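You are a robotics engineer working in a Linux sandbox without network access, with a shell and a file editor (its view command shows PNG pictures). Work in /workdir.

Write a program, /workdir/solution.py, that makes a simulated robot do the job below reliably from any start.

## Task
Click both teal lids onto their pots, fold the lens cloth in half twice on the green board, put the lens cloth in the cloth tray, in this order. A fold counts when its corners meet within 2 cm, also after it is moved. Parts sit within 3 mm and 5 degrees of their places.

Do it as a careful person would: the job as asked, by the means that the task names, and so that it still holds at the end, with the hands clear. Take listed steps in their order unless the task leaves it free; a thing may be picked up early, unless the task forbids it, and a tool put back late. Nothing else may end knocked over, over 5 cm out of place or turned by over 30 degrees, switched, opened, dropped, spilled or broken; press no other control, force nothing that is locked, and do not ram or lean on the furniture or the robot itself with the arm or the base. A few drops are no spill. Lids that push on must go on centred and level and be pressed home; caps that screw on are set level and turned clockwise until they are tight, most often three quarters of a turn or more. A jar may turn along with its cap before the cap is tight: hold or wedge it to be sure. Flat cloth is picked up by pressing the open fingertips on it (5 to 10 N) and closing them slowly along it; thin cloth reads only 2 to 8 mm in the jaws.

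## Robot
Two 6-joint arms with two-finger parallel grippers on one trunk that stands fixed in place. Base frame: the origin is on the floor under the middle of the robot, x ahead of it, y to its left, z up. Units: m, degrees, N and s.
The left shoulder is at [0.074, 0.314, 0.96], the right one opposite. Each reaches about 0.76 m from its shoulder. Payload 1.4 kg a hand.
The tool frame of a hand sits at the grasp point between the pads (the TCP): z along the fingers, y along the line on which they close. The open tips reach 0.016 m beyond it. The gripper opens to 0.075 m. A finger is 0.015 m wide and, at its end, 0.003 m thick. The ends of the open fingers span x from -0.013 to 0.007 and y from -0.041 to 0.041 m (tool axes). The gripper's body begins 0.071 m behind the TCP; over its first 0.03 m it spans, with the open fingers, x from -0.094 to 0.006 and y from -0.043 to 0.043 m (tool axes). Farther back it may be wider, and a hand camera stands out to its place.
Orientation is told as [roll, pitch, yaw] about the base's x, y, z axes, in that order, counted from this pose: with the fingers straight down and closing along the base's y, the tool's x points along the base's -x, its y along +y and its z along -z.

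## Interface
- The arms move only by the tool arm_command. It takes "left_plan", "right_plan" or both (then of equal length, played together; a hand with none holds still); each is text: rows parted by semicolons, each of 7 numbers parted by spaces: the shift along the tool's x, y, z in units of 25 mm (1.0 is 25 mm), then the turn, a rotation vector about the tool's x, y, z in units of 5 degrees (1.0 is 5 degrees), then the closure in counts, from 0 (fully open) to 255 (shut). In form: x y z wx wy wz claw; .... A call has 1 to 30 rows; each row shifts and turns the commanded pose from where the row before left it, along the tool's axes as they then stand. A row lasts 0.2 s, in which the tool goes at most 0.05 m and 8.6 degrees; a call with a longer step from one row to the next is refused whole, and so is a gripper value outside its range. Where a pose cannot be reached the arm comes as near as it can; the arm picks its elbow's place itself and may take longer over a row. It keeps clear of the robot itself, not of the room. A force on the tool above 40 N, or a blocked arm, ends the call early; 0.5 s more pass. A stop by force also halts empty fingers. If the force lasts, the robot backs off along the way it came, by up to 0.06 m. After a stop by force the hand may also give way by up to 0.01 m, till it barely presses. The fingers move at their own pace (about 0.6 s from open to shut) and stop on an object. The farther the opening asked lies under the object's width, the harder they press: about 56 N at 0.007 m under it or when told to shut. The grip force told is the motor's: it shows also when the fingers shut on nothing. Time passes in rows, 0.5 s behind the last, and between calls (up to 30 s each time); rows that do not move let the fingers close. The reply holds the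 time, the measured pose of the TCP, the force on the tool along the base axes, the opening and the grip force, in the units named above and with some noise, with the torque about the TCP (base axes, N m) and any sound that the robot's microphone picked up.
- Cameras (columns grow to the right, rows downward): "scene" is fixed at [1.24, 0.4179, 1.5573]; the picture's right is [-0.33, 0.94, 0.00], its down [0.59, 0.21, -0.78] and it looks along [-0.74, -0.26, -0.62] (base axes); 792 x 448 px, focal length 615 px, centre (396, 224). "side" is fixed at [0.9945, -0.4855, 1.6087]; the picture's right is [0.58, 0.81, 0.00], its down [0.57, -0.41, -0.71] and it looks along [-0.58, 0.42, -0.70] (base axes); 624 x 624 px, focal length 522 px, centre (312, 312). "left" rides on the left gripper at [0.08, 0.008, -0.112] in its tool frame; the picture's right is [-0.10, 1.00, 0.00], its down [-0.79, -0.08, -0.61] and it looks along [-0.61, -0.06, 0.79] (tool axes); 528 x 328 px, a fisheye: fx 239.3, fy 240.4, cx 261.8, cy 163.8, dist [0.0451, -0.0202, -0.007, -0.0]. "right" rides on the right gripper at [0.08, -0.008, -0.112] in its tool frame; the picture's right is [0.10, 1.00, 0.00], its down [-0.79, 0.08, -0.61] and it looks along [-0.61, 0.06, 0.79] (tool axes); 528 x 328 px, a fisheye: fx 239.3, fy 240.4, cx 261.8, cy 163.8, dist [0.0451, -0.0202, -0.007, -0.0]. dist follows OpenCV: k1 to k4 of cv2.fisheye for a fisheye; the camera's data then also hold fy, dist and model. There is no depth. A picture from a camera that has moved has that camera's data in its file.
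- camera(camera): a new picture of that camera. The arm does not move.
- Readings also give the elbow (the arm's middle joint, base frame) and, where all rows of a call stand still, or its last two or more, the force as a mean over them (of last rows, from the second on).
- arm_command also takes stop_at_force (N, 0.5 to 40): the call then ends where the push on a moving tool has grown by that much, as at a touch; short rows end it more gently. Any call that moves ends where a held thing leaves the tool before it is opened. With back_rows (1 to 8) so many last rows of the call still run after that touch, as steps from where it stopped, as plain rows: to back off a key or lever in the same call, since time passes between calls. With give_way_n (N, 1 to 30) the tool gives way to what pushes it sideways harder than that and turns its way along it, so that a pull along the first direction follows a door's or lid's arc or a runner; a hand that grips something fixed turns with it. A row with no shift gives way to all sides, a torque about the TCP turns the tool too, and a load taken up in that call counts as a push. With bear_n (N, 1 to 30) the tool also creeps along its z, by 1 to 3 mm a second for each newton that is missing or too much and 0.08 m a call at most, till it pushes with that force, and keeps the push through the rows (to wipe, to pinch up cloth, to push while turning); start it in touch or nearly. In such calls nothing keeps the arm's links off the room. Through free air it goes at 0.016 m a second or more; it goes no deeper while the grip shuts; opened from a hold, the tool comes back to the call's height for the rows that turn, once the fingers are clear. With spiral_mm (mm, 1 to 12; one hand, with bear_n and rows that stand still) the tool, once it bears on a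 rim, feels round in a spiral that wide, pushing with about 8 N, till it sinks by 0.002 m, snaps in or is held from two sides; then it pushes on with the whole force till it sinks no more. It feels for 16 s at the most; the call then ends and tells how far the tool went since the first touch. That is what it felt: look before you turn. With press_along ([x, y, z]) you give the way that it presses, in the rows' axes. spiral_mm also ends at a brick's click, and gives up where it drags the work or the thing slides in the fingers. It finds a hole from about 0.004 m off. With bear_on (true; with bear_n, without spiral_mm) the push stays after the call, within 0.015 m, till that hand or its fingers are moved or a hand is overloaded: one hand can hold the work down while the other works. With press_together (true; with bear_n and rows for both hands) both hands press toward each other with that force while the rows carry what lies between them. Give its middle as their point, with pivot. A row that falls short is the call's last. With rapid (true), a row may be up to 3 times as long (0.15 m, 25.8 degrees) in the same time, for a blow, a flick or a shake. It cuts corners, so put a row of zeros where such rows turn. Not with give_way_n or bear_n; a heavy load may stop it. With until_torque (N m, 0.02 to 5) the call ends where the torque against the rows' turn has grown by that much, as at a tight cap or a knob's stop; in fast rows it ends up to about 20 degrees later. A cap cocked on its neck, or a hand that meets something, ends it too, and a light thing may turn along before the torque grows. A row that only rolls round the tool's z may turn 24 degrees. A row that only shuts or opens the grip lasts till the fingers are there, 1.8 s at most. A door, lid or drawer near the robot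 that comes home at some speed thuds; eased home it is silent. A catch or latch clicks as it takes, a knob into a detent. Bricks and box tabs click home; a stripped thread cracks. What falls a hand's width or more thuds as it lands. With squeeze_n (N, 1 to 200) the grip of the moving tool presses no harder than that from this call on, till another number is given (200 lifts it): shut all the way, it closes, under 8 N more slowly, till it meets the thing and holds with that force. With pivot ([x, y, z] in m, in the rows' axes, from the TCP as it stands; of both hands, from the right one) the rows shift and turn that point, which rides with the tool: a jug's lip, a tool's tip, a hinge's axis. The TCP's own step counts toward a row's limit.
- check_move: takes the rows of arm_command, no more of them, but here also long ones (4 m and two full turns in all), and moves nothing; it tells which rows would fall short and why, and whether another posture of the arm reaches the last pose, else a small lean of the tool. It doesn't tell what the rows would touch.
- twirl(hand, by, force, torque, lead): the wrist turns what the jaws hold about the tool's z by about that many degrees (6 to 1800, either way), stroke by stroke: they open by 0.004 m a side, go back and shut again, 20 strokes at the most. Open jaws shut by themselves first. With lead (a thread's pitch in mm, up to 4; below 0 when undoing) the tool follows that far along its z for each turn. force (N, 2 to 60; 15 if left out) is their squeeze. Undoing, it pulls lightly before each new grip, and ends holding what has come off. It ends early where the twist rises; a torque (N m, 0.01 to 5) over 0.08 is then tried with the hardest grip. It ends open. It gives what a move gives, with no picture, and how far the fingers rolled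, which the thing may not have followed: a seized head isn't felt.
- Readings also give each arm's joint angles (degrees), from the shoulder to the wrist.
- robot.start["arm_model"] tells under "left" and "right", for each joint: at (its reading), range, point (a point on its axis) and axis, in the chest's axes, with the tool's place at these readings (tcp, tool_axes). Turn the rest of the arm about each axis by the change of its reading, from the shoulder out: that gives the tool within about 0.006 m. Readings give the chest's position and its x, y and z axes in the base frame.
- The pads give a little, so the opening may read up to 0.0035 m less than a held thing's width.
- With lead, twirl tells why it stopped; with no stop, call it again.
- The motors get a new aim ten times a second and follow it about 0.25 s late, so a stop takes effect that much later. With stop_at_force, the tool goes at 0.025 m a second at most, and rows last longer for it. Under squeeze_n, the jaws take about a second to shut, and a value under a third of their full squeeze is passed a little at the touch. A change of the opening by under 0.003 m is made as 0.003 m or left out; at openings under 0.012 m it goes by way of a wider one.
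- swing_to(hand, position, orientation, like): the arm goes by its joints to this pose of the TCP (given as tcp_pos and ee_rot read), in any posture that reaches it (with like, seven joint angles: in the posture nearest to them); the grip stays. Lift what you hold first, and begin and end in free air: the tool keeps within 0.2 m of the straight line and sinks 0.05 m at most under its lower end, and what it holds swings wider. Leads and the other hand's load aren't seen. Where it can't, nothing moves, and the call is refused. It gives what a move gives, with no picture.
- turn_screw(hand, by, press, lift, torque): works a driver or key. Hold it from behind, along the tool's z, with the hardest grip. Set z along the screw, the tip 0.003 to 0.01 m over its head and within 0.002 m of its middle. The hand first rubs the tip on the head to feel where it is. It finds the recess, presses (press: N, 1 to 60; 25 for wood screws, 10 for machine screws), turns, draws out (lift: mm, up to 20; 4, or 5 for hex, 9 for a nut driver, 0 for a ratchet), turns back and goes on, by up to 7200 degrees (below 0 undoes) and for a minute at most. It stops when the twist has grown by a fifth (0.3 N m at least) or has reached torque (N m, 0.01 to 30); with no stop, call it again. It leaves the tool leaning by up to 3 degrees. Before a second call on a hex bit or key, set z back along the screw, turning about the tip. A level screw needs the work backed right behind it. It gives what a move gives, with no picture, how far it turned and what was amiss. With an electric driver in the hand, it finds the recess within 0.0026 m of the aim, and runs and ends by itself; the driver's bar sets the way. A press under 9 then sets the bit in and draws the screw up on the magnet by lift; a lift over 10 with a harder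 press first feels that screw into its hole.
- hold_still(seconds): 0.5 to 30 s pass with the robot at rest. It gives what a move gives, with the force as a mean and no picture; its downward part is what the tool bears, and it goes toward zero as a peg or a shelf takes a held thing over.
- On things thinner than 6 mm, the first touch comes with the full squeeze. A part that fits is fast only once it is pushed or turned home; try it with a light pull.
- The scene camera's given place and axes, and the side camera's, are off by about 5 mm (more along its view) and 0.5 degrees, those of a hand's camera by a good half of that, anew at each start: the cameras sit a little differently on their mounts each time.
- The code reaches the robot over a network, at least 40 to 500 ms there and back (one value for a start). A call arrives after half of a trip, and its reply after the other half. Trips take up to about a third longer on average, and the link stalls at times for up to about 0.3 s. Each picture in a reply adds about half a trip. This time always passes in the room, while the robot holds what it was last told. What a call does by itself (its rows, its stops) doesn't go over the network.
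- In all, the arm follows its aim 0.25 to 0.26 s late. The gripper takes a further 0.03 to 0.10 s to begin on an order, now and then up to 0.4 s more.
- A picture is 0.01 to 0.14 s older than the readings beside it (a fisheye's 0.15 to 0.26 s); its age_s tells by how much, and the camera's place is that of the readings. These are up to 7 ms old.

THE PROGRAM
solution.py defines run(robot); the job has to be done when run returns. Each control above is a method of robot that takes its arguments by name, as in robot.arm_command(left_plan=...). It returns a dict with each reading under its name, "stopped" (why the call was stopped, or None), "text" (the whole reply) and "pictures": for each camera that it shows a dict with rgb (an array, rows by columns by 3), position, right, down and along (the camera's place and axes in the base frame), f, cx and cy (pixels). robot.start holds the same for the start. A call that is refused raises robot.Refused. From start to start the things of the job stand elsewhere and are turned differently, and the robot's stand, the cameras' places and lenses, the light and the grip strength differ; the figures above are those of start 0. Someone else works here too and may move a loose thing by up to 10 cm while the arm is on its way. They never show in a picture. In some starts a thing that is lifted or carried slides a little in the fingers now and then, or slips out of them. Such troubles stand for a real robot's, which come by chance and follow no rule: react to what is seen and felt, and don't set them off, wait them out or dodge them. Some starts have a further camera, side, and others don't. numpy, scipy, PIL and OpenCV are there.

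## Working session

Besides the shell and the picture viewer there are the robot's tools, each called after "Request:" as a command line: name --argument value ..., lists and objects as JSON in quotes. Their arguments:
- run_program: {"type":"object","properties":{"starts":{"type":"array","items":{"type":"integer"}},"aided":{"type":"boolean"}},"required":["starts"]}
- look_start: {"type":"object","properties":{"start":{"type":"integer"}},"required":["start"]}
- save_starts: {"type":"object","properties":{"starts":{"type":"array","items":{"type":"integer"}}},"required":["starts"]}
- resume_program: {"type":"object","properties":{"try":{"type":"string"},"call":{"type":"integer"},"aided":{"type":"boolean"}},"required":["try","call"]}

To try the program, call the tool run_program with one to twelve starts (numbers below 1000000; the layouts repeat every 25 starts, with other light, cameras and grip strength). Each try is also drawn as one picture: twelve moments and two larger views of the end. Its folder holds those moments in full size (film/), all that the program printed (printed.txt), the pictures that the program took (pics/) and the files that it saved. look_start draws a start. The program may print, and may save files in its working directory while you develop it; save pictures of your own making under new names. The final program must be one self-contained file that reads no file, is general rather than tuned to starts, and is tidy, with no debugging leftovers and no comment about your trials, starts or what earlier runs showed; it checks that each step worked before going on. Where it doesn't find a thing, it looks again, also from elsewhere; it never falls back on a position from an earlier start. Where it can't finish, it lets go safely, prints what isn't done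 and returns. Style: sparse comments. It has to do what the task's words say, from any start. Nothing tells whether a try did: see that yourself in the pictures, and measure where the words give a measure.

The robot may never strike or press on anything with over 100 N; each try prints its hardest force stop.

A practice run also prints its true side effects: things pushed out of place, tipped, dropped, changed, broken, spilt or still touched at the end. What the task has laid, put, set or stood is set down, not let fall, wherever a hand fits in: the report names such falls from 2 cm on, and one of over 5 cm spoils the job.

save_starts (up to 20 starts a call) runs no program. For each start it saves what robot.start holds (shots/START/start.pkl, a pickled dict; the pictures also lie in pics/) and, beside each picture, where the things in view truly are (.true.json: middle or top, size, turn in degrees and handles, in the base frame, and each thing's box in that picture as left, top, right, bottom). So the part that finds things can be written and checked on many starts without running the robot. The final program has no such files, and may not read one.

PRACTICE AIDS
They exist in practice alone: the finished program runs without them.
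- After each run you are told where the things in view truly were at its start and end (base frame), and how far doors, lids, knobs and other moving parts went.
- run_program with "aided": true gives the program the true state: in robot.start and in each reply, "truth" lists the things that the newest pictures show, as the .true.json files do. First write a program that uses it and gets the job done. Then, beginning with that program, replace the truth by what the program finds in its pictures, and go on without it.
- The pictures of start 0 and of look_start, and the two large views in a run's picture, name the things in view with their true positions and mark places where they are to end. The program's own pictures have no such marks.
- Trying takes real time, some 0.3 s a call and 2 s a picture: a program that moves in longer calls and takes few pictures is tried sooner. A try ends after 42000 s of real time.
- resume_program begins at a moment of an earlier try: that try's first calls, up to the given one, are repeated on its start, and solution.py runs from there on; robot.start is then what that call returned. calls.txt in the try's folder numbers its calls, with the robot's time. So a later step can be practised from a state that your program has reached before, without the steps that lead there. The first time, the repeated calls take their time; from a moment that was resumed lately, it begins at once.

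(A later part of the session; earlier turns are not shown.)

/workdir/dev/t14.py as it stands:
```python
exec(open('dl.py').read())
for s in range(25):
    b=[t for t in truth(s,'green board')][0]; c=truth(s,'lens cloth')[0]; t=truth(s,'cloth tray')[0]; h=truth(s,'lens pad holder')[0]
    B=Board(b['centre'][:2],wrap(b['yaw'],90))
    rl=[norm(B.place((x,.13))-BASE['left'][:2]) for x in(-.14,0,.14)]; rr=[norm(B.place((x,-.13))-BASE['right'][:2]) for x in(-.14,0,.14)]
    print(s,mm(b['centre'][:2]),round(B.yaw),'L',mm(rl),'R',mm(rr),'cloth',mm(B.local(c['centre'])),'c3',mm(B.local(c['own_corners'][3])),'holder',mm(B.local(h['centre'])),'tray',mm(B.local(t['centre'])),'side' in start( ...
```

```bash
cd /workdir/dev; cat src/dbg.py src/e_q.py src/e_p.py; cat b; cat src/e_l.py
```

```text
VERBOSE=1

import json as _json, pickle as _pickle, os as _os
class Spy:
    """Development only: logs calls and keeps the truth."""
    def __init__(s,robot):
        s.r=robot; s.start=robot.start; s.Refused=robot.Refused; s.n=0; s.f=open('log.jsonl','w'); s.truth={}; s.keep(robot.start); s.t=0; s.npic=0
    def keep(s,r):
        new={}
        for t in r.get('truth') or []:
            if 'centre' in t: new.setdefault(t['name'],[]).append(t)
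        s.truth.update(new)
    def __getattr__(s,name):
        def f(**k):
            r=getattr(s.r,name)(**k); s.n+=1; s.keep(r); s.t=r.get('time',s.t)
            d={a:b for a,b in r.items() if a not in('pictures','text','truth')}; d['n']=s.n; d['call']=name
            d['args']={a:(b if not a.endswith('_plan') else b.count(';')+1) for a,b in k.items()}
            d['truth']=[t for n in('lens cloth','teal lid','lens pad holder','green board','cloth tray') for t in s.truth.get(n,[])]
            s.f.write(_json.dumps(d,default=lambda o:np.asarray(o).tolist())+'\n'); s.f.flush()
            return r
        return f
def mm(v): return np.round(np.asarray(v)*1000).astype(int).tolist()
def cloth_truth(spy): return spy.truth['lens cloth'][0]
def say_cloth(spy,t=''):
    c=cloth_truth(spy); print(f'[{spy.n}]',t,'corners',mm(c['own_corners']),'open',c['lies_open'],'top',c['top_z'])
def say_hand(arms,h,t=''):
    r=arms.reply; print(f'[{arms.robot.n}]',t,h,'tip',mm(arms.tip(h)),'F',r.get(h+'_mean force',r[h+'_force']),'w',r[h+'_width'],r[h+'_finger_force'],r['stopped'] or '')
_shots=[]
def snap(arms,*cams):
    for c in cams or arms.fixed:
        v=arms.look(c); _shots.append((arms.robot.n,c,v))
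    _pickle.dump([(n,c,dict(v.__dict__)) for n,c,v in _shots],open('snaps.pkl','wb'))
def save_cal(arms,board,key):
    _os.makedirs('/workdir/dev/cal',exist_ok=True)
    _pickle.dump(({h:(m.errors,m.mount) for h,m in arms.models.items()},arms.fixed_poses,board.centre,board.yaw),open(f'/workdir/dev/cal/{key}.pkl','wb'))
def run_key(): return _os.path.basename(_os.getcwd()).split('start')[1].split('_')[0]
def load_cal(robot):
    st=dict(robot.start); sh=_pickle.load(open(f'/workdir/shots/{run_key()}/start.pkl','rb'))
    keep=robot.start; robot.start=sh; arms=Arms(robot); robot.start=keep
    if 'left_tcp_pos' not in keep: keep=robot.hold_still(seconds=0.5)
    arms.reply=keep; arms.asked={h:arms.reading(h) for h in HANDS}; arms.opening={h:(0.0 if keep[h+'_finger_force']>3 else min(FULL_WIDTH,arms.width(h))) for h in HANDS}
    m,arms.fixed_poses,c,y=_pickle.load(open(f'/workdir/dev/cal/{run_key()}.pkl','rb'))
    for h in HANDS: arms.models[h].errors,arms.models[h].mount=m[h]
    return arms,Board(c,y)
Spy.lids=lambda s:[(mm(l['centre']),l['tilt']) for l in s.truth.get('teal lid',[])]
def note(cl,t,*cams):
    a=cl.arms; snap(a,*(cams or ['scene'])); c=cloth_truth(a.robot); P=np.array(c['own_corners']); x=''
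    if t=='half':
        k=np.argsort(P[:,1]); x=f'pairs {mm(P[k[2]]-P[k[3]])} {mm(P[k[0]]-P[k[1]])}'
    if t in('quarter','tray'): x=f'GAP {mm(norm(P[:,None]-P[None]).max())} rel {mm(P[:,:2]-P[:,:2].mean(0))}'
    print(f'[{a.robot.n}] t{round(a.robot.t)}',t,x or mm(cl.board.local(P)),'open',c['lies_open'],'top',mm(c['top_z']-BOARD_Z),*[f'{h[0]}:w{a.width(h)}' for h in cl.held])
def begin(robot):
    spy=Spy(robot)
    if _os.path.exists(f'/workdir/dev/cal/{run_key()}.pkl'):
        arms,board=load_cal(spy)
        if spy.start.get('time',1)==0: arms.park(*HANDS)
    else:
        arms=Arms(spy); board=rough_board(arms.look('scene')); arms.park(*HANDS); board,ok=calibrate(arms,board); print('calibrated',ok); save_cal(arms,board,run_key())
    return arms,board
def scoop(cl,T,width=.045,force=12,rows=6,shift=1):
    """T: hand -> (edge point, outward bearing, inner, yaw, tilt)"""
    arms=cl.arms; O={h:at(toward(t[1]),0) for h,t in T.items()}; Rs={h:aim(t[3],t[4]) for h,t in T.items()}
    C={h:Rs[h][:,1]*np.sign(Rs[h][:,1]@O[h]) for h in T}
    P={h:at(t[0],BOARD_Z)-O[h]*t[2]+C[h]*(width/2) for h,t in T.items()}
    ab=lambda r:{h:touching(P[h]+r*UP,Rs[h]) for h in P}
    arms.swing({h:(*p,width) for h,p in ab(.09).items()}); arms.move({h:[p] for h,p in ab(.02).items()},rest=1); arms.settle(ab(.016),.0015,2)
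    arms.move({h:[p] for h,p in ab(.003).items()},step=.008); arms.press({h:-force*UP for h in P},pace=2); d0={h:arms.pose(h)[0]-ab(0)[h][0] for h in P}
    st=arms.send({h:[(arms.asked[h][1].T@(-C[h]*width/2*shift/rows),np.zeros(3),w) for w in np.linspace(width,0,rows+1)[1:]] for h in P},squeeze_n=200)
    for h in P: P[h]=P[h]-C[h]*width/2*shift; print(f'[{arms.robot.n}] scoop',h,'off',mm(d0[h]),mm(arms.pose(h)[0]-ab(0)[h][0]),'w',arms.width(h),(st or '')[:90])
    arms.press({h:0 for h in P},pace=4,rest=0)
    for h in P: arms.asked[h]=arms.reading(h); cl.held[h]=(T[h][3]-T[h][1]-180,T[h][4])
    return P,Rs
def rigid(cl,P,Rs,path,**k):
    return cl.arms.move({h:[touching(P[h]+np.array(d),Rs[h]) for d in path] for h in P},**k)
def true_box(cl):
    snap(cl.arms,'scene'); c=np.array(cloth_truth(cl.arms.robot)['own_corners'])[:,:2]; k=np.argsort(c[:,1]); r,l=c[k[:2]].mean(0),c[k[2:]].mean(0); w=unit(l-r); o=-across(w)
    b=Board((l+r)/2-o*.079,bearing(o)); return b
def hang2(cl,inner=.028,linner=.028,lyaw=-80,off=.02,shift=1,width=.045,pull=.002,force=12):
    arms=cl.arms; b=true_box(cl); o,w=toward(b.yaw),toward(b.yaw+90)
    P,Rs=scoop(cl,{'left':(b.place((-.079,-off)),b.yaw+180,linner,b.yaw+lyaw,38),'right':(b.place((.079,-off)),b.yaw,inner,b.yaw+88,38)},width,force,shift=shift)
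    P['left'][:2]-=pull*o; P['right'][:2]+=pull*o; W=lambda y,z:at(w*y,z)
    rigid(cl,P,Rs,[W(0,.03)],step=.012,rest=1); note(cl,'up','scene')
    rigid(cl,P,Rs,[W(0,.1),W(-.02,.2),W(-.11,.2)],step=.03,rest=3); note(cl,'hang','scene','side')
    rigid(cl,P,Rs,[W(.14,.006)],step=.03,rest=1); note(cl,'quarter','scene')
    arms.grip({h:.03 for h in P},3); rigid(cl,P,Rs,[W(.14,.08)],step=.03); cl.held={}; arms.park(*HANDS); note(cl,'quarter','scene')
def flip1(cl,h='right',inner=.028,x=0,high=.12,tilt=25,over=0,end=1,width=.045,slay=0):
    arms=cl.arms; b=true_box(cl); o,w=toward(b.yaw),toward(b.yaw+90)*end
    P,Rs=scoop(cl,{h:(b.place((x,.158*end)),b.yaw+90*end,inner,b.yaw,tilt)},width); W=lambda y,z:at(w*y,z); r=.158-inner
    arc=[W(-(r+over/2)*(1-np.cos(a)),high*np.sin(a)+.01*a/np.pi) for a in np.radians(np.arange(22.5,181,22.5))]
    for part in(arc[:2],arc[2:4],arc[4:6],arc[6:]): rigid(cl,P,Rs,part,step=.025,rest=1); note(cl,'flip','scene')
    arms.grip({h:.02},2); note(cl,'quarter','scene'); rigid(cl,P,Rs,[arc[-1]+W(-.04,0),arc[-1]+W(-.04,.07)],step=.015); cl.held={}; arms.park(h); note(cl,'quarter','scene','side')
def run(robot):
    arms,board=begin(robot); cl=Cloth(arms,board); flip1(cl)
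#!/bin/bash
cd /workdir/dev; ./build.sh a_geo.py b_robot.py c_lids.py d_see.py f_cloth.py dbg.py "$@"
def run(robot):
    spy=Spy(robot); arms=Arms(spy)
    board=rough_board(View(robot.start['pictures']['scene']))
    arms.park('left'); board,ok=calibrate(arms,board); save_cal(arms,board,run_key()); print('cal',ok,spy.n)
    Lids(arms,board).run(); arms.park('left'); snap(arms,'scene')
```

```bash
cd /workdir/dev; cat src/c_lids.py; cat z.py; python3 t14.py
```

```text
# ---------------------------------------------------------------- finding lids, pots and the tray

LID_RADIUS, LID_HEIGHT = 0.026, 0.013
POT_RADIUS, POT_Z, POT_GAP = 0.0222, 0.798, 0.080
LOOSE_Z, HOME_Z = TABLE_Z + LID_HEIGHT, 0.803
LEFT_SIDE = Plan((0.25, -0.2), (0.78, 0.6), 0.002)


class Tray(Board):
    half = vec(0.115, 0.115)
    floor, rim = 0.754, 0.770


def stencil(plan, reach):
    size = int(reach / plan.cell)
    return (np.indices((2 * size + 1,) * 2)[::-1].transpose(1, 2, 0) - size) * plan.cell


def mean_under(image, weights):
    return cv2.filter2D(np.asarray(image, np.float32), -1, weights / np.abs(weights).sum(),
                        borderType=cv2.BORDER_CONSTANT)


def find_tray(view):
    """The square that is grey within and wood without."""
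    image, seen = BENCH.draw(view, view.smooth(), 0.76)
    grey, offsets = np.clip(hues(image)[1], -0.35, 0.0) * seen, stencil(BENCH, 0.2)
    best, tray = 0.12, None
    for yaw in range(-45, 45, 3):
        beyond = Tray((0, 0), yaw).beyond(offsets)
        bands = [((low < beyond) & (beyond < high)) * 1.0 for low, high in ((-0.025, 0), (0, 0.02))]
        shares = [mean_under(seen, band) for band in bands]
        inner, outer = (mean_under(grey, band) / (share + 0.05) for band, share in zip(bands, shares))
        score = (inner - outer) * (np.minimum(*shares) > 0.5) * (inner > -0.15) * (BENCH.xy[..., 1] > 0.15)
        if score.max() > best:
            best, tray = score.max(), Tray(BENCH.xy.reshape(-1, 2)[score.argmax()], yaw)
    return tray


def round_tops(view, z, radius, coloured):
    """Middles of the plain round tops of that size and colour at height z, the clearest first."""
    image, seen = LEFT_SIDE.draw(view, view.smooth(), z)
    offsets = stencil(LEFT_SIDE, radius + 0.006)
    ring = np.exp(-((norm(offsets) - radius) / LEFT_SIDE.cell) ** 2)
    core = (norm(offsets) < radius - 0.005) * 1.0
    gx, gy = (cv2.Sobel(np.log(image + 6), -1, *order) / 8 * seen[..., None] for order in ((1, 0), (0, 1)))
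    xx, xy, yy = ((a * b).sum(-1) for a, b in ((gx, gx), (gx, gy), (gy, gy)))
    energy = xx + yy + 0.003
    nx, ny = unit(offsets).transpose(2, 0, 1)
    edges = mean_under((xx - yy) / energy, ring * (nx * nx - ny * ny)) + mean_under(2 * xy / energy, ring * nx * ny)
    score = (edges * 2 / np.pi - mean_under(1 - 0.003 / energy, core)) * seen * coloured(*hues(mean_under(image, core)))
    tops = (score == ndimage.maximum_filter(score, 19)) & (score > 0.34)
    return list(LEFT_SIDE.xy[tops][np.argsort(-score[tops])])


def lids_in(view, z=LOOSE_Z):
    return round_tops(view, z, LID_RADIUS, lambda a, b: a > 0.15)


def pots_in(view):
    return round_tops(view, POT_Z, POT_RADIUS, lambda a, b: (np.abs(a) < 0.17) & (b > -0.22))


def fit_round(view, top, axes, radius, height, spread):
    """Fit a short cylinder's rims to edges; returns its top's middle, its axes and the share of rim found.

    spread tells how far it may lie from the guess along its three axes (m) and about its first two (radians).
    """
    image = view.smooth(0.6)
    outward = np.c_[toward(np.arange(0, 360, 4)).T, np.zeros(90)]
    facing = outward[outward[:, :2] @ unit((axes.T @ (view.p - top))[:2]) > (0.4 if height else 1)]
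    own = np.r_[radius * outward, radius * facing - height * UP]
    ahead = own + 0.001 * np.cross(UP, np.r_[outward, facing])

    def pose(x):
        return top + axes @ (x[:3] * spread[:3]), axes @ rot_exp(np.r_[x[3:] * spread[3:], 0])

    def pixels(x, points=own):
        p, R = pose(x)
        return view.pixel(p + points @ R.T)

    x = np.zeros(5)
    for reach in (6, 4, 2.5, 2):
        guess, steps = pixels(x), np.arange(-reach, reach + 0.01, 0.25)
        normal = unit(pixels(x, ahead) - guess)[:, ::-1] * vec(-1, 1)
        lines, half = guess[:, None] + steps[:, None] * normal[:, None], 0.5 * normal[:, None]
        slope = norm(np.stack([view.sample(image[..., k], lines + half) - view.sample(image[..., k], lines - half)
                               for k in range(3)], -1))
        nearest = steps[(slope * np.exp(-0.5 * (steps / reach) ** 2)).argmax(1)]
        slope *= np.abs(steps - nearest[:, None]) < 0.8
        offset = steps[slope.argmax(1)]
        found = (np.abs(offset) < reach - 0.1) & (slope.max(1) > 3) & view.inside(guess)

        def misses(x):
            return (((pixels(x) - guess) * normal).sum(1) - offset) * found

        x = least_squares(lambda x: np.r_[reach / 4 * np.arctan(4 * misses(x) / reach), 0.7 * x], x).x
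    return (*pose(x), np.mean(found & (np.abs(misses(x)) < 0.8)))


def close_up(view, near, z, lid):
    """Top of the lid or bare pot that a hand's picture shows nearest to where it was thought to be."""
    size = (LID_RADIUS, LID_HEIGHT) if lid else (POT_RADIUS, 0)
    for xy in sorted(lids_in(view, z) if lid else pots_in(view), key=lambda xy: norm(xy - near)):
        top, _, share = fit_round(view, at(xy, z), np.eye(3), *size, vec(0.008, 0.008, 0.005, 0.01, 0.01))
        print('   close_up', lid, mm(top), round(share, 2))  # DEBUG
        if share > 0.6 and abs(top[2] - z) < 0.016 and norm(xy - near) < 0.15:
            return top if lid else view.on_level(view.pixel(top), z)
    return None


def views(arms, hand, places):
    """Pictures from the fixed cameras with the hand out of their way, then from the hand over these places."""
    arms.park(hand)
    for name in arms.fixed:
        yield arms.look(name)
    for xy in places:
        arms.swing({hand: overhead(arms, hand, at(xy, TABLE_Z), 0.32)}, rest=2)
        yield arms.look(hand)


def overhead(arms, hand, target, height):
    """A pose in reach from which the hand's camera sees target from as straight above as it can."""
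    shift, turn = arms.models[hand].camera_mount()
    now, clear = inverse(hand, *arms.aimed(hand))[0], unit(vec(0, -0.38, 1))
    own = np.c_[vec(1, 0, 0), np.cross(clear, vec(1, 0, 0)), clear]
    for back in np.arange(0, 0.5, 0.03):
        eye = target + at(-back * toward(heading(hand, target)), height)
        along, poses = unit(target - eye), []
        for yaw in range(-180, 180, 15):
            right = unit(np.cross(at(toward(yaw), 0), along))
            R = np.c_[right, np.cross(along, right), along] @ own.T @ turn.T
            if leeway(hand, eye - R @ shift, R) > 2:
                poses.append((eye - R @ shift, R))
        if poses:
            return min(poses, key=lambda pose: np.abs(inverse(hand, *pose)[0] - now).max())
    raise Trouble("a place to be looked at is out of reach")


LEFT_PLACES = [(0.47, 0.2), (0.42, 0.35), (0.45, 0.05), (0.6, 0.25), (0.47, 0.5)]


def search(arms, hand, places, finder, what):
    for view in views(arms, hand, places):
        found = finder(view)
        if found is not None:
            return found
    raise Trouble(what + " could not be found")


# ---------------------------------------------------------------- putting the lids on

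class Lids:
    """Takes each lid with the left hand, leaning as far as its pot's distance asks, and presses it home."""

    hand = "left"
    OPEN = 0.068

    def __init__(self, arms, board):
        self.arms, self.board = arms, board
        self.home, self.taken_from = [], None

    def run(self):
        for _ in range(8):
            pot, lid, others = self.survey()
            tilt = next((t for t in range(20, 38, 2) if self.reaches(pot, t, 2)), 38)
            held = self.take(at(lid, self.board.height(lid) + LID_HEIGHT), tilt, others)
            if held and self.put_on(held, pot, tilt) and len(self.home) == 2:
                return
        raise Trouble("a lid would not go onto its pot")

    def reaches(self, pot, tilt, margin):
        R = aim(heading(self.hand, pot), tilt)
        return all(leeway(self.hand, *self.over(at(pot, z), R)) > margin for z in (HOME_Z, HOME_Z + 0.075))

    def survey(self):
        """The farthest bare pot, a loose lid, and the other things near them."""
        pots = lids = []
        for view in views(self.arms, self.hand, LEFT_PLACES):
            bare, tops = pots_in(view), lids_in(view, HOME_Z)
            pairs = [(abs(norm(a - b) - POT_GAP), a, b) for a in bare for b in (tops if self.home else bare)]
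            off, a, b = min(pairs, key=lambda pair: pair[0], default=(1, None, None))
            if off < 0.008:
                pots = [a, b] if self.home else sorted([a, b], key=lambda p: -norm(p - BASE[self.hand][:2]))
                self.home = [b] * len(self.home)
            if pots:
                lids = lids or [xy for xy in lids_in(view) if all(
                    norm(view.on_level(view.pixel(at(xy, LOOSE_Z)), HOME_Z)[:2] - p) > 0.03 for p in self.home)]
            if lids:
                return pots[0], lids[0], pots + lids[1:]
        raise Trouble("a lid or its pot could not be found")

    @staticmethod
    def over(top, R):
        """Pose of the hand about a lid with that top, the fingers' ends just above its lower rim."""
        sunk = 0.005 * -R[2, 2] + 0.008 * abs(R[2, 0])
        return top + UP * (max(sunk - 0.0045, 0) - LID_HEIGHT / 2) - R @ vec(-0.001, 0, 0.011), R

    def free_aim(self, top, tilt, others):
        """Axes in reach that keep the fingers and the camera off the neighbours."""
        def merit(twist):
            p, R = self.over(top, aim(heading(self.hand, top) + twist, tilt))
            gaps = [0.012]
            for part, size in (((0, 0.04, 0.01), 0.006), ((0, -0.04, 0.01), 0.006), ((0.08, 0, -0.112), 0.04)):
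                point = p + R @ part
                if point[2] - size < HOME_Z:
                    gaps += [norm(point[:2] - xy) - LID_RADIUS - size for xy in others]
                if point[2] - size < BOARD_Z and self.board.beyond(top) > 0:
                    gaps.append(self.board.beyond(point) - size)
            reach = min(leeway(self.hand, p + UP * rise, R) for rise in (0, 0.08))
            return min(reach, 1) + 1000 * min(gaps) - abs(twist) / 40

        return aim(heading(self.hand, top) + max(range(-90, 91, 15), key=merit), tilt)

    def take(self, top, tilt, others):
        """Grip a lid; returns its top's middle and its axes in the tool frame."""
        arms, hand = self.arms, self.hand
        for _ in range(3):
            R = self.free_aim(top, tilt, others)
            arms.swing({hand: (*self.over(top + 0.08 * UP, R), self.OPEN)}, rest=2)
            seen = close_up(arms.look(hand), top[:2], top[2], lid=True)
            if seen is None:
                return None
            moved, top = norm(seen - top) > 0.02, seen
            if moved:
                continue
            arms.go(hand, self.over(top + 0.02 * UP, R), step=0.03, rest=1)
            seen = close_up(arms.look(hand), top[:2], top[2], lid=True)
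            if seen is not None and norm(seen - top) < 0.01:
                break
            arms.go(hand, self.over(top + 0.08 * UP, R))
        else:
            return None
        top = self.taken_from = seen
        arms.settle({hand: self.over(top + 0.015 * UP, R)}, 0.002, 1)
        arms.go(hand, self.over(top, R), step=0.01, rest=1)
        p, Q = arms.pose(hand)
        say_hand(arms, hand, 'at lid'); print('   off', mm(p - self.over(top, R)[0]))  # DEBUG
        arms.grip({hand: 0.0}, squeeze_n=38)
        arms.go(hand, self.over(top + 0.03 * UP, R), self.over(at(top, 0.865), R), step=0.025, rest=1)
        if self.holding():
            return Q.T @ (top - p) * vec(1, 0, 1), Q.T @ rot_z(bearing(Q[:, 1]) - 90)
        arms.grip({hand: self.OPEN})
        return None

    def holding(self):
        return 0.044 < self.arms.width(self.hand) < 0.056

    def in_hand(self, view, held):
        """Where the lid sits in the fingers now; it may have slid."""
        p, R = view.tool
        fits = []
        for shift in ((0, 0, 0), (4, 0, 0), (-4, 0, 0), (0, 0, 4), (0, 0, -4), (9, 0, 0), (-9, 0, 0)):
            fits.append(fit_round(view, p + R @ (held[0] + held[1] @ shift / 1000), R @ held[1], LID_RADIUS,
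                                  LID_HEIGHT, vec(0.003, 0.003, 0.003, 0.01, 0.1)))
            if fits[-1][2] > 0.7:
                break
        top, axes, share = max(fits, key=lambda fit: fit[2])
        print('   in hand', mm(held[0]), mm(R.T @ (top - p)), np.round(np.degrees(rot_log((R @ held[1]).T @ axes)), 1), round(share, 2), len(fits))  # DEBUG
        return (R.T @ (top - p), R.T @ axes) if share > 0.5 else held

    def put_on(self, held, pot, tilt):
        arms, hand = self.arms, self.hand
        target = at(pot, POT_Z)

        def holding_at(rise):
            R = rot_z(heading(hand, target)) @ held[1].T
            return target + UP * (HOME_Z - POT_Z + rise) - R @ held[0], R

        for _ in range(5):
            arms.go(hand, holding_at(0.075), step=0.03, rest=2)
            if not self.holding():
                break
            view = arms.look(hand)
            held, seen = self.in_hand(view, held), close_up(view, target[:2], POT_Z, lid=False)
            if seen is None:
                target[:2] = self.find_pot_again(target)
                continue
            moved, target = norm(seen[:2] - target[:2]) > 0.015, seen
            if not self.reaches(target, tilt, -5):
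                break
            if moved:
                continue
            arms.go(hand, holding_at(0.016), step=0.025, rest=1)
            arms.settle({hand: holding_at(0.014)}, 0.0007)
            arms.heard = ""
            arms.go(hand, holding_at(0), step=0.005)
            arms.press({hand: -4 * UP})
            p, R = arms.pose(hand)
            gap = (p + R @ held[0])[2] - holding_at(0)[0][2] - (holding_at(0)[1] @ held[0])[2]
            say_hand(arms, hand, 'set'); print('   gap', mm(gap), mm(p - holding_at(0)[0]), arms.robot.lids())  # DEBUG
            if gap < 0.0045 and self.holding():
                self.press_home((12, 19))
                arms.grip({hand: self.OPEN - 0.004})
                arms.go(hand, holding_at(0.07), step=0.025, rest=2)
                return self.check(target, tilt)
            arms.press({hand: 0})
        self.put_down(held)
        return False

    def find_pot_again(self, target):
        for name in self.arms.fixed:
            for xy in pots_in(self.arms.look(name)):
                if norm(xy - target[:2]) < 0.15:
                    return xy
        return target[:2] - 0.03 * toward(heading(self.hand, target))

    def press_home(self, forces):
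        """Press in steps till the lid snaps; leaning a little with the fingers spares the soft wrist."""
        arms, hand = self.arms, self.hand
        along = unit(-UP + np.clip(-arms.pose(hand)[1][:, 0][2] - 0.18, 0, 0.2) * at(toward(heading(hand, arms.tip(hand))), 0))
        for force in forces:
            stopped = arms.press({hand: force * along}, pace=2, rest=2)
            say_hand(arms, hand, f'press {force} {arms.heard}')  # DEBUG
            if stopped or "snap" in arms.heard:
                break
        arms.press({hand: 0}, pace=4)

    def check(self, target, tilt):
        """After a click the lid has to be seen on its pot; without one it is pressed again from above."""
        arms, hand = self.arms, self.hand
        top = close_up(arms.look(hand), target[:2], HOME_Z, lid=True)
        if top is None or norm(top[:2] - target[:2]) > 0.02:
            return False
        if "snap" not in arms.heard:
            R = aim(heading(hand, top), tilt)
            arms.go(hand, (*with_tip_at(top + 0.03 * UP, R), 0.02), with_tip_at(top + 0.006 * UP, R), step=0.015)
            arms.settle({hand: with_tip_at(top + 0.006 * UP, R)}, 0.002, 1)
            self.press_home((19, 25, 31, 37))
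            arms.go(hand, with_tip_at(top + 0.06 * UP, R))
            if "snap" not in arms.heard:
                print("A lid was pressed as hard as is safe, but no click was heard.")
        self.home.append(target[:2])
        return True

    def put_down(self, held):
        """Set a lid that would not go on back where it lay."""
        arms, hand = self.arms, self.hand
        if self.holding():
            top = self.taken_from
            R = rot_z(heading(hand, top)) @ held[1].T
            arms.go(hand, (at(top, 0.87) - R @ held[0], R), (top - R @ held[0], R), step=0.025, rest=1)
        arms.grip({hand: self.OPEN})
        p, R = arms.aimed(hand)
        arms.go(hand, (at(p, 0.87), R))
exec(open('dl.py').read())
# z.py run[,run] cols size width [cams]: pictures cropped about the cloth, with its true corners
cols=int(sys.argv[2]); S=int(sys.argv[3]); W=float(sys.argv[4]); ims=[]; sel=sys.argv[5].split(',') if len(sys.argv)>5 else None
for pre in sys.argv[1].split(','):
  for run in sorted(os.path.basename(g) for g in glob.glob(f'/workdir/runs/{pre}*')):
    L={d['n']:d for d in map(json.loads,open(f'../runs/{run}/log.jsonl'))}; sn=snaps(run)
    for n,cam,v in sn[-int(os.environ.get('LAST',0)):]:
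        if sel and cam not in sel and str(n) not in sel: continue
        T=[t for t in L[n]['truth'] if t['name']=='lens cloth']
        c=np.array(T[0]['centre'])+vec(0,0,.01); u=v.pixel(c); k=S/(W*v.focal[0]/norm(c-v.p))
        if cam in HANDS: u=v.pixel(v.tool[0]+v.tool[1]@TIP); k=S/400
        o=vec(S/2,S*.42); im=cv2.warpAffine(v.rgb,np.c_[k*np.eye(2),o-k*u],(S,int(S*.8)),flags=cv2.INTER_CUBIC)
        for j,p in enumerate(T[0]['own_corners']): w=tuple(np.round((v.pixel(p)-u)*k+o).astype(int).tolist()); cv2.circle(im,w,3,(255,0,0),1); cv2.putText(im,str(j),w,0,.45,(255,0,0),1)
        ims.append(label(im,f'{run} {n} {cam}'))
grid(ims,min(cols,len(ims)),'s1.png')
0 [494, -7] -2 L [345, 473, 606] R [335, 459, 591] cloth [-14, -302] c3 [-126, -222] holder [50, 288] tray [-64, 586] True
1 [519, -55] -2 L [391, 515, 646] R [337, 469, 605] cloth [-62, -384] c3 [-164, -320] holder [42, 264] tray [-52, 506] True
2 [541, 52] 1 L [360, 493, 629] R [408, 532, 662] cloth [-71, -360] c3 [-201, -323] holder [35, 257] tray [-62, 514] True
3 [461, -84] -1 L [364, 477, 601] R [273, 408, 545] cloth [-48, -321] c3 [-148, -263] holder [31, 288] tray [-80, 561] True
4 [468, -102] 6 L [384, 480, 593] R [287, 427, 567] cloth [-82, -301] c3 [-176, -183] holder [74, 309] tray [-25, 558] True
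5 [454, -82] 5 L [359, 458, 575] R [277, 415, 554] cloth [-56, -334] c3 [-104, -199] holder [52, 299] tray [12, 540] True
6 [501, -119] 1 L [417, 525, 646] R [307, 446, 586] cloth [-21, -281] c3 [-84, -209] holder [68, 282] tray [-43, 510] True
7 [566, -145] -3 L [484, 602, 728] R [361, 500, 639] cloth [-57, -266] c3 [-152, -212] holder [9, 306] tray [-63, 553] True
8 [514, -88] -2 L [407, 526, 654] R [322, 457, 594] cloth [-25, -313] c3 [-91, -198] holder [24, 283] tray [-55, 530] True
9 [524, -128] -1 L [440, 553, 677] R [325, 464, 603] cloth [-46, -260] c3 [-136, -193] holder [18, 281] tray [-55, 559] True
10 [500, 39] -3 L [331, 466, 603] R [365, 481, 608] cloth [0, -315] c3 [-88, -251] holder [18, 283] tray [-53, 503] True
11 [504, -162] -3 L [450, 560, 681] R [298, 437, 577] cloth [-17, -330] c3 [-97, -234] holder [53, 313] tray [-51, 518] True
12 [511, -67] -7 L [395, 524, 657] R [320, 447, 581] cloth [6, -304] c3 [-123, -263] holder [4, 301] tray [-123, 500] True
13 [518, -159] -4 L [458, 571, 695] R [310, 449, 589] cloth [-17, -284] c3 [-133, -224] holder [28, 305] tray [-62, 555] True
14 [469, -78] 4 L [367, 471, 590] R [290, 428, 567] cloth [-76, -277] c3 [-188, -215] holder [57, 318] tray [14, 546] True
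15 [561, -125] 0 L [466, 581, 706] R [364, 503, 643] cloth [-77, -292] c3 [-202, -222] holder [64, 300] tray [-41, 539] True
16 [469, -115] 1 L [392, 497, 615] R [276, 415, 554] cloth [-52, -294] c3 [-163, -205] holder [42, 287] tray [-47, 531] True
17 [567, -198] -6 L [520, 638, 763] R [354, 494, 634] cloth [18, -279] c3 [-66, -216] holder [14, 343] tray [-86, 550] True
18 [501, -21] -3 L [359, 487, 620] R [333, 459, 591] cloth [8, -285] c3 [-70, -210] holder [16, 277] tray [-38, 533] True
19 [461, -132] -4 L [398, 509, 632] R [257, 394, 532] cloth [-29, -323] c3 [-147, -269] holder [14, 308] tray [-85, 529] True
20 [520, -65] -5 L [400, 527, 659] R [331, 461, 595] cloth [-36, -289] c3 [-112, -229] holder [8, 305] tray [-102, 531] True
21 [546, -179] -3 L [491, 604, 726] R [339, 479, 619] cloth [-20, -330] c3 [-107, -252] holder [31, 285] tray [-27, 515] True
22 [494, -142] 1 L [429, 533, 650] R [297, 437, 577] cloth [-29, -328] c3 [-106, -265] holder [80, 319] tray [-16, 550] True
23 [446, -136] 0 L [393, 493, 609] R [248, 387, 527] cloth [-31, -308] c3 [-92, -202] holder [47, 303] tray [-46, 520] True
24 [526, -183] 0 L [481, 585, 701] R [326, 466, 606] cloth [-61, -331] c3 [-138, -234] holder [44, 277] tray [-65, 531] True
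```

```bash
cd /workdir/dev; cat src/e_p0.py; cat t16.py; cat ../shots/0/pics/*scene*.true.json | head -c 3500
```

```text
def bite(cl,targets,width=.045,force=12,rows=5,shift=0):
    """targets: hand -> (middle of jaws, yaw, tilt, outward bearing)"""
    arms=cl.arms; P={};Rs={};O={}
    for h,(xy,yaw,tilt,out) in targets.items():
        O[h]=at(toward(out),0); P[h]=at(xy,BOARD_Z); Rs[h]=aim(yaw,tilt); cl.twist[h]=0
    ab=lambda r:{h:touching(P[h]+r*UP,Rs[h]) for h in P}
    arms.swing({h:(*p,width) for h,p in ab(.09).items()}); arms.move({h:[p] for h,p in ab(.02).items()},rest=1); arms.settle(ab(.016),.0015,2)
    arms.move({h:[p] for h,p in ab(.003).items()},step=.008); arms.press({h:-force*UP for h in P},pace=2); d0={h:arms.pose(h)[0]-ab(0)[h][0] for h in P}
    st=arms.send({h:[(arms.asked[h][1].T@(-O[h]*width/2*shift/rows),np.zeros(3),w) for w in np.linspace(width,0,rows+1)[1:]] for h in P},squeeze_n=200)
    for h in P: print(f'[{arms.robot.n}] bite',h,'yaw',round(bearing(Rs[h][:,1])-90),'off',mm(d0[h]),mm(arms.pose(h)[0]-ab(0)[h][0]),'w',arms.width(h),(st or '')[:90])
    arms.press({h:0 for h in P},pace=4,rest=0)
    for h in P: arms.asked[h]=arms.reading(h); P[h]=at(arms.tip(h),BOARD_Z)
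    arms.move({h:[p] for h,p in ab(.025).items()},step=.012,rest=1)
    return P,Rs
def gap(cl):
    c=np.array(cloth_truth(cl.arms.robot)['own_corners']); print('   GAP',mm(norm(c[:,None]-c[None]).max()))
def rigid(cl,P,Rs,path,**k):
    st=cl.arms.move({h:[touching(P[h]+np.array(d),Rs[h]) for d in path] for h in P},**k)
    if st: print('STOP',st[:100])
def trial(cl,h,edge,yaw,tilt,out,width,inner,force=12,pre=0,shift=0,steps=4,pics=True,lift=.06,roll=0):
    arms=cl.arms; O=at(toward(out),0); P=at(edge,BOARD_Z)+O*(width/2-inner); R=rot_exp(np.cross(O,UP)*-np.radians(roll))@aim(yaw,tilt)
    assert leeway(h,*touching(P,R))>0
    ab=lambda r:touching(P+(r+abs(np.sin(np.radians(roll)))*width/2)*UP,R)
    arms.swing({h:(*ab(.09),width)}); arms.go(h,ab(.02),rest=1); arms.settle({h:ab(.016)},.0015,2); arms.go(h,ab(.003),step=.008); arms.press({h:-force*UP},pace=2)
    o=lambda:mm(arms.pose(h)[0]-ab(0)[0]); log=[o()]; Q=arms.asked[h][1]; z=np.zeros(3)
    if pics: snap(arms,h)
    if pre:
        arms.send({h:[(Q.T@(-O*pre/6),z,width)]*6}); log.append(o())
        if pics: snap(arms,h)
    ws=np.linspace(width,0,steps+1)[1:]
    for group in ([[w] for w in ws] if pics else [ws]):
        st=arms.send({h:[(Q.T@(-O*shift/steps),z,w) for w in group]},squeeze_n=200); log.append(o())
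        if pics: snap(arms,h)
    arms.press({h:0},pace=4,rest=1); arms.asked[h]=arms.reading(h); P=at(arms.tip(h),BOARD_Z)
    arms.go(h,ab(.02),ab(lift),step=.015,rest=1); snap(arms,'scene'); print(f'[{arms.robot.n}]',log,arms.width(h),(st or '')[:50])
    arms.go(h,ab(.006),step=.02); arms.grip({h:.04},2); arms.go(h,ab(.08))
def flip(cl,h,P,R,goal,roll,high,tilt_end=None,n=8,low=.012,pic=True):
    arms=cl.arms; d=at(goal,BOARD_Z)-P; ax=unit(np.cross(UP,d)); path=[]
    R1=R if tilt_end is None else aim(bearing(R[:,1])-90,tilt_end); R1=rot_exp(ax*np.radians(roll))@R1
    for t in np.linspace(0,1,n+1)[1:]:
        a=np.pi*t; path.append(touching(P+d*(1-np.cos(a))/2+UP*(high*np.sin(a)+low*t),between((P,R),(P,R1),t)[1]))
    print('leeway',[round(leeway(h,*p)) for p in path])
    for part in ((path[:4],path[4:6],path[6:]) if pic else (path,)):
        st=arms.go(h,*part,step=.03,rest=1)
        if st: print('STOP',st[:80])
        note(cl,'flip','scene')
    arms.grip({h:.03},3); note(cl,'open','scene'); p,Q=arms.aimed(h); arms.go(h,(p+.03*UP-.02*Q[:,2],Q),(p+.08*UP-.04*Q[:,2],Q),step=.02); cl.twist={}; arms.park(h); note(cl,'quarter','scene','side'); gap(cl)
def rel(cl):
    c=np.array(cloth_truth(cl.arms.robot)['own_corners']); print('   rel',mm(c[:,:2]-c[:,:2].mean(0)))
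def lean(h,p,yaw,roll=0,way=90,least=0):
    """fingertips at p; rolled so that the fingers point against the bearing way"""
    Q=rot_exp(at(across(toward(way)),0)*np.radians(roll))
    poses=[touching(p,Q@aim(yaw,t)) for t in np.arange(least,70,2.5)]
    return max(poses,key=lambda q:min(leeway(h,*q),4))
def corners(cl): return np.array(cloth_truth(cl.arms.robot)['own_corners'])[:,:2]
def lean2(hand,p,yaw,way,roll):
    """like leaning, then rolled so that the fingers point against the bearing way"""
    out=heading(hand,p); Q=rot_exp(at(across(toward(way)),0)*np.radians(roll))
    poses=[with_tip_at(p,rot_z(out)@rot_y(-t)@rot_z(-out)@Q@aim(yaw)) for t in np.arange(0,70,2.5)]
    return max(poses,key=lambda q:min(leeway(hand,*q),4))
def fold1(cl,roll=40,inset=.025,width=.05):
    arms=cl.arms; note(cl,'flat'); c=corners(cl); far=c[np.argsort(-c[:,0])[:2]]; right,left=far[np.argsort(far[:,1])]
    side,way=norm(left-right),unit(left-right); middle,line=(left+right)/2+across(way)*side/2,bearing(way)
    cl.pinch({h:(middle+s*way*(side/2-inset),line,line+90+90*s,-90*s) for h,s in(('left',1),('right',-1))},width)
    span=cl.span()+.008; yaw=cl.board.yaw+90; m=(arms.tip('left')+arms.tip('right'))/2; H=.17; end=-.13; far=end+1.3*H
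    def G(pts): return {h:[lean2(h,p+s*at(toward(w),0)*span/2,w+90+90*s+cl.twist[h],yaw+90,r) for p,w,r in pts] for h,s in(('left',1),('right',-1))}
    arms.move(G([(m+.05*UP,line,0),(m+.11*UP,line,0),(cl.spot((far+end)/2,0,H+.01),yaw,0),(cl.spot(far,0,H),yaw,0)]),step=.03,rest=3)
    arms.move(G([(cl.spot(far+(end-far)*t,0,H+(.01-H)*t),yaw,roll*t) for t in(.25,.5,.75,1)]),step=.03,rest=1); note(cl,'laid')
    arms.grip({h:.018 for h in HANDS},2)
    arms.move(G([(cl.spot(end-.04,0,.025),yaw,roll),(cl.spot(end-.04,0,.09),yaw,roll)]),step=.02); cl.twist={}; arms.park(*HANDS); note(cl,'half','scene','side')
def fold2(cl,off=.027,inner=.038,width=.052):
    arms=cl.arms; c=corners(cl); k=np.argsort(c[:,1]); right,left=c[k[:2]].mean(0),c[k[2:]].mean(0); way=unit(left-right); out=-across(way); side=.316; yaw=bearing(out)
    m=(left+right)/2-way*off
    P,Rs=bite(cl,{'left':(m-out*(side/2-.008)-way*.004,yaw-45,38,180),'right':(m-out*(inner-width/2),yaw+88,38,0)},width=width)
    P['left'][:2]-=.004*out; P['right'][:2]+=.004*out; W=lambda y,z:at(way*y,z)
    rigid(cl,P,Rs,[W(0,.1),W(-.02,.21),W(-.11,.21)],step=.03,rest=3); note(cl,'hang','scene')
    rigid(cl,P,Rs,[W(.14,.006)],step=.03,rest=1); note(cl,'laid','scene')
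    arms.grip({h:.03 for h in P},3); rigid(cl,P,Rs,[W(.14,.08)],step=.03); cl.twist={}; arms.park(*HANDS); note(cl,'quarter','scene','side'); gap(cl)
SIDE=.32
def pairs(cl):
    T=cloth_truth(cl.arms.robot); c=np.array(T['own_corners']); k=np.argsort(c[:,1]); top=cl.topk
    out=[]
    for pr in (k[2:],k[:2]):
        t,b=(pr if pr[0] in top else pr[::-1]); out.append(mm(c[t]-c[b]))
    return out,mm(T['top_z']-BOARD_Z),T['lies_open']
def fold1b(cl,roll=40,inset=.015,width=.045,extra=.008,shake=0,H=.17,bias=0,run=1.3,force=7):
    arms=cl.arms; S=cl.see(); snap(arms,'scene'); c=corners(cl); cl.topk=np.argsort(-c[:,0])[:2]
    tips=sorted(S.tips(),key=lambda t:-cl.board.local(t.place)[0])[:2]; tips.sort(key=lambda t:-t.place[1]); P={};E={}
    for h,t,s in zip(HANDS,tips,(1,-1)):
        k=next(k for k in range(40,200) if norm(S.along(t.index,s*k*TOP.cell)-t.place)>SIDE/2-.003-bias); E[h]=S.along(t.index,s*k*TOP.cell)
    way=unit(E['left']-E['right']); line=bearing(way)
    cl.pinch({h:(E[h]-s*way*inset,line,line+90+90*s,-90*s) for h,s in(('left',1),('right',-1))},width,force)
    span=cl.span()+extra; yaw=cl.board.yaw+90; m=(arms.tip('left')+arms.tip('right'))/2; end=-.13; far=end+run*H
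    def G(pts): return {h:[lean2(h,p+s*at(toward(w),0)*span/2,w+90+90*s+cl.twist[h],yaw+90,r) for p,w,r in pts] for h,s in(('left',1),('right',-1))}
    arms.move(G([(m+.05*UP,line,0),(m+.11*UP,line,0),(cl.spot((far+end)/2,0,H+.01),yaw,0),(cl.spot(far,0,H),yaw,0)]),step=.03,rest=3)
    if shake: arms.move(G([(cl.spot(far+d,0,H+.02),yaw,0) for d in(-.04,0,-.04,0)]),step=.045,rest=4)
    st=arms.move(G([(cl.spot(far+(end-far)*t,0,H+(.01-H)*t),yaw,roll*t) for t in(.25,.5,.75,1)]),step=.03,rest=1)
    arms.grip({h:.018 for h in HANDS},2)
    arms.move(G([(cl.spot(end-.04,0,.025),yaw,roll),(cl.spot(end-.04,0,.09),yaw,roll)]),step=.02); cl.twist={}; arms.park(*HANDS); snap(arms,'scene')
    return pairs(cl),mm([norm(c[cl.topk]-t.place).min() for t in tips]),mm(norm(E['left']-E['right']))
def unfold(cl):
    c=corners(cl)[cl.topk]; left,right=c[np.argsort(-c[:,1])]; way=unit(left-right); line=bearing(way)
    cl.pinch({h:(p-s*way*.018+across(way)*.03,line,line+90+90*s,-90*s) for h,p,s in(('left',left,1),('right',right,-1))},.04)
    cl.lay(cl.span()+.008,.29,-.165); cl.let_go(*HANDS)
import os; os.environ['MODS']='a_geo b_robot d_see f_cloth'
exec(open('dl.py').read())
def lean(hand,p,R):
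    axis=at(across(toward(heading(hand,p))),0)
    ts=np.r_[0:60:2.5,0:-40:-2.5]
    poses=[with_tip_at(p,rot_exp(-axis*np.radians(t))@R) for t in ts]
    k=int(np.argmax([min(leeway(hand,*q),4) for q in poses])); return ts[k] if leeway(hand,*poses[k])>=3 else 99
for s in range(25):
    b=[t for t in truth(s,'green board')][0]; B=Board(b['centre'][:2],wrap(b['yaw'],90)); out=[]
    for turn in (0,-20,-35):
        o=toward(B.yaw+turn); w=across(o); c=B.place((-.05 if turn==0 else -.02,0))
        L=c-o*.072-w*.027; R=c+o*.068-w*.027; RL=aim(B.yaw+turn-45 if turn==0 else -45,38); RR=aim(B.yaw+turn+88,38)
        r=[]
        for h,p,Q in(('left',L,RL),('right',R,RR)):
            r.append([int(lean(h,at(p+w*dy,BOARD_Z+z),Q)) for dy,z in((0,0),(-.06,.19),(.15,.01))])
        out.append(r)
    print(s,*out)
{"time_s": 0.0, "things": [{"name": "lens pad holder", "centre": [0.554, 0.279, 0.774], "size": [0.14, 0.06, 0.048], "yaw": -89.0, "tilt": 0, "foot_top_z": [0.75, 0.798], "box": [410, 310, 498, 368]}, {"name": "teal lid", "centre": [0.434, 0.369, 0.756], "size": [0.052, 0.052, 0.013], "yaw": -79.0, "tilt": 0, "foot_top_z": [0.75, 0.763], "box": [505, 294, 535, 320]}, {"name": "teal lid", "centre": [0.454, 0.281, 0.756], "size": [0.052, 0.052, 0.013], "yaw": -73.0, "tilt": 0, "foot_top_z": [0.75, 0.763], "box": [455, 290, 484, 315]}, {"name": "lens cloth", "centre": [0.469, -0.308, 0.77], "corners": [[0.566, -0.263, 0.751], [0.36, -0.224, 0.751], [0.339, -0.34, 0.751], [0.468, -0.423, 0.751]], "top_z": 0.808, "own_corners": [[0.567, -0.278, 0.751], [0.519, -0.367, 0.751], [0.489, -0.356, 0.781], [0.36, -0.224, 0.751]], "lies_open": 0.3, "box": [142, 200, 251, 278]}, {"name": "green board", "top": [0.494, -0.007, 0.762], "size": [0.36, 0.34], "yaw": -92.0}, {"name": "cloth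 tray", "top": [0.45, 0.581, 0.754], "size": [0.222, 0.222], "yaw": -89.0}, {"name": "green board", "centre": [0.494, -0.007, 0.756], "size": [0.36, 0.34, 0.012], "yaw": -92.0, "tilt": 0, "foot_top_z": [0.75, 0.762], "box": [181, 209, 435, 380]}, {"name": "cloth tray", "centre": [0.45, 0.581, 0.76], "size": [0.23, 0.23, 0.02], "yaw": -89.0, "tilt": 0, "foot_top_z": [0.75, 0.77], "box": [566, 278, 725, 419]}]}
```

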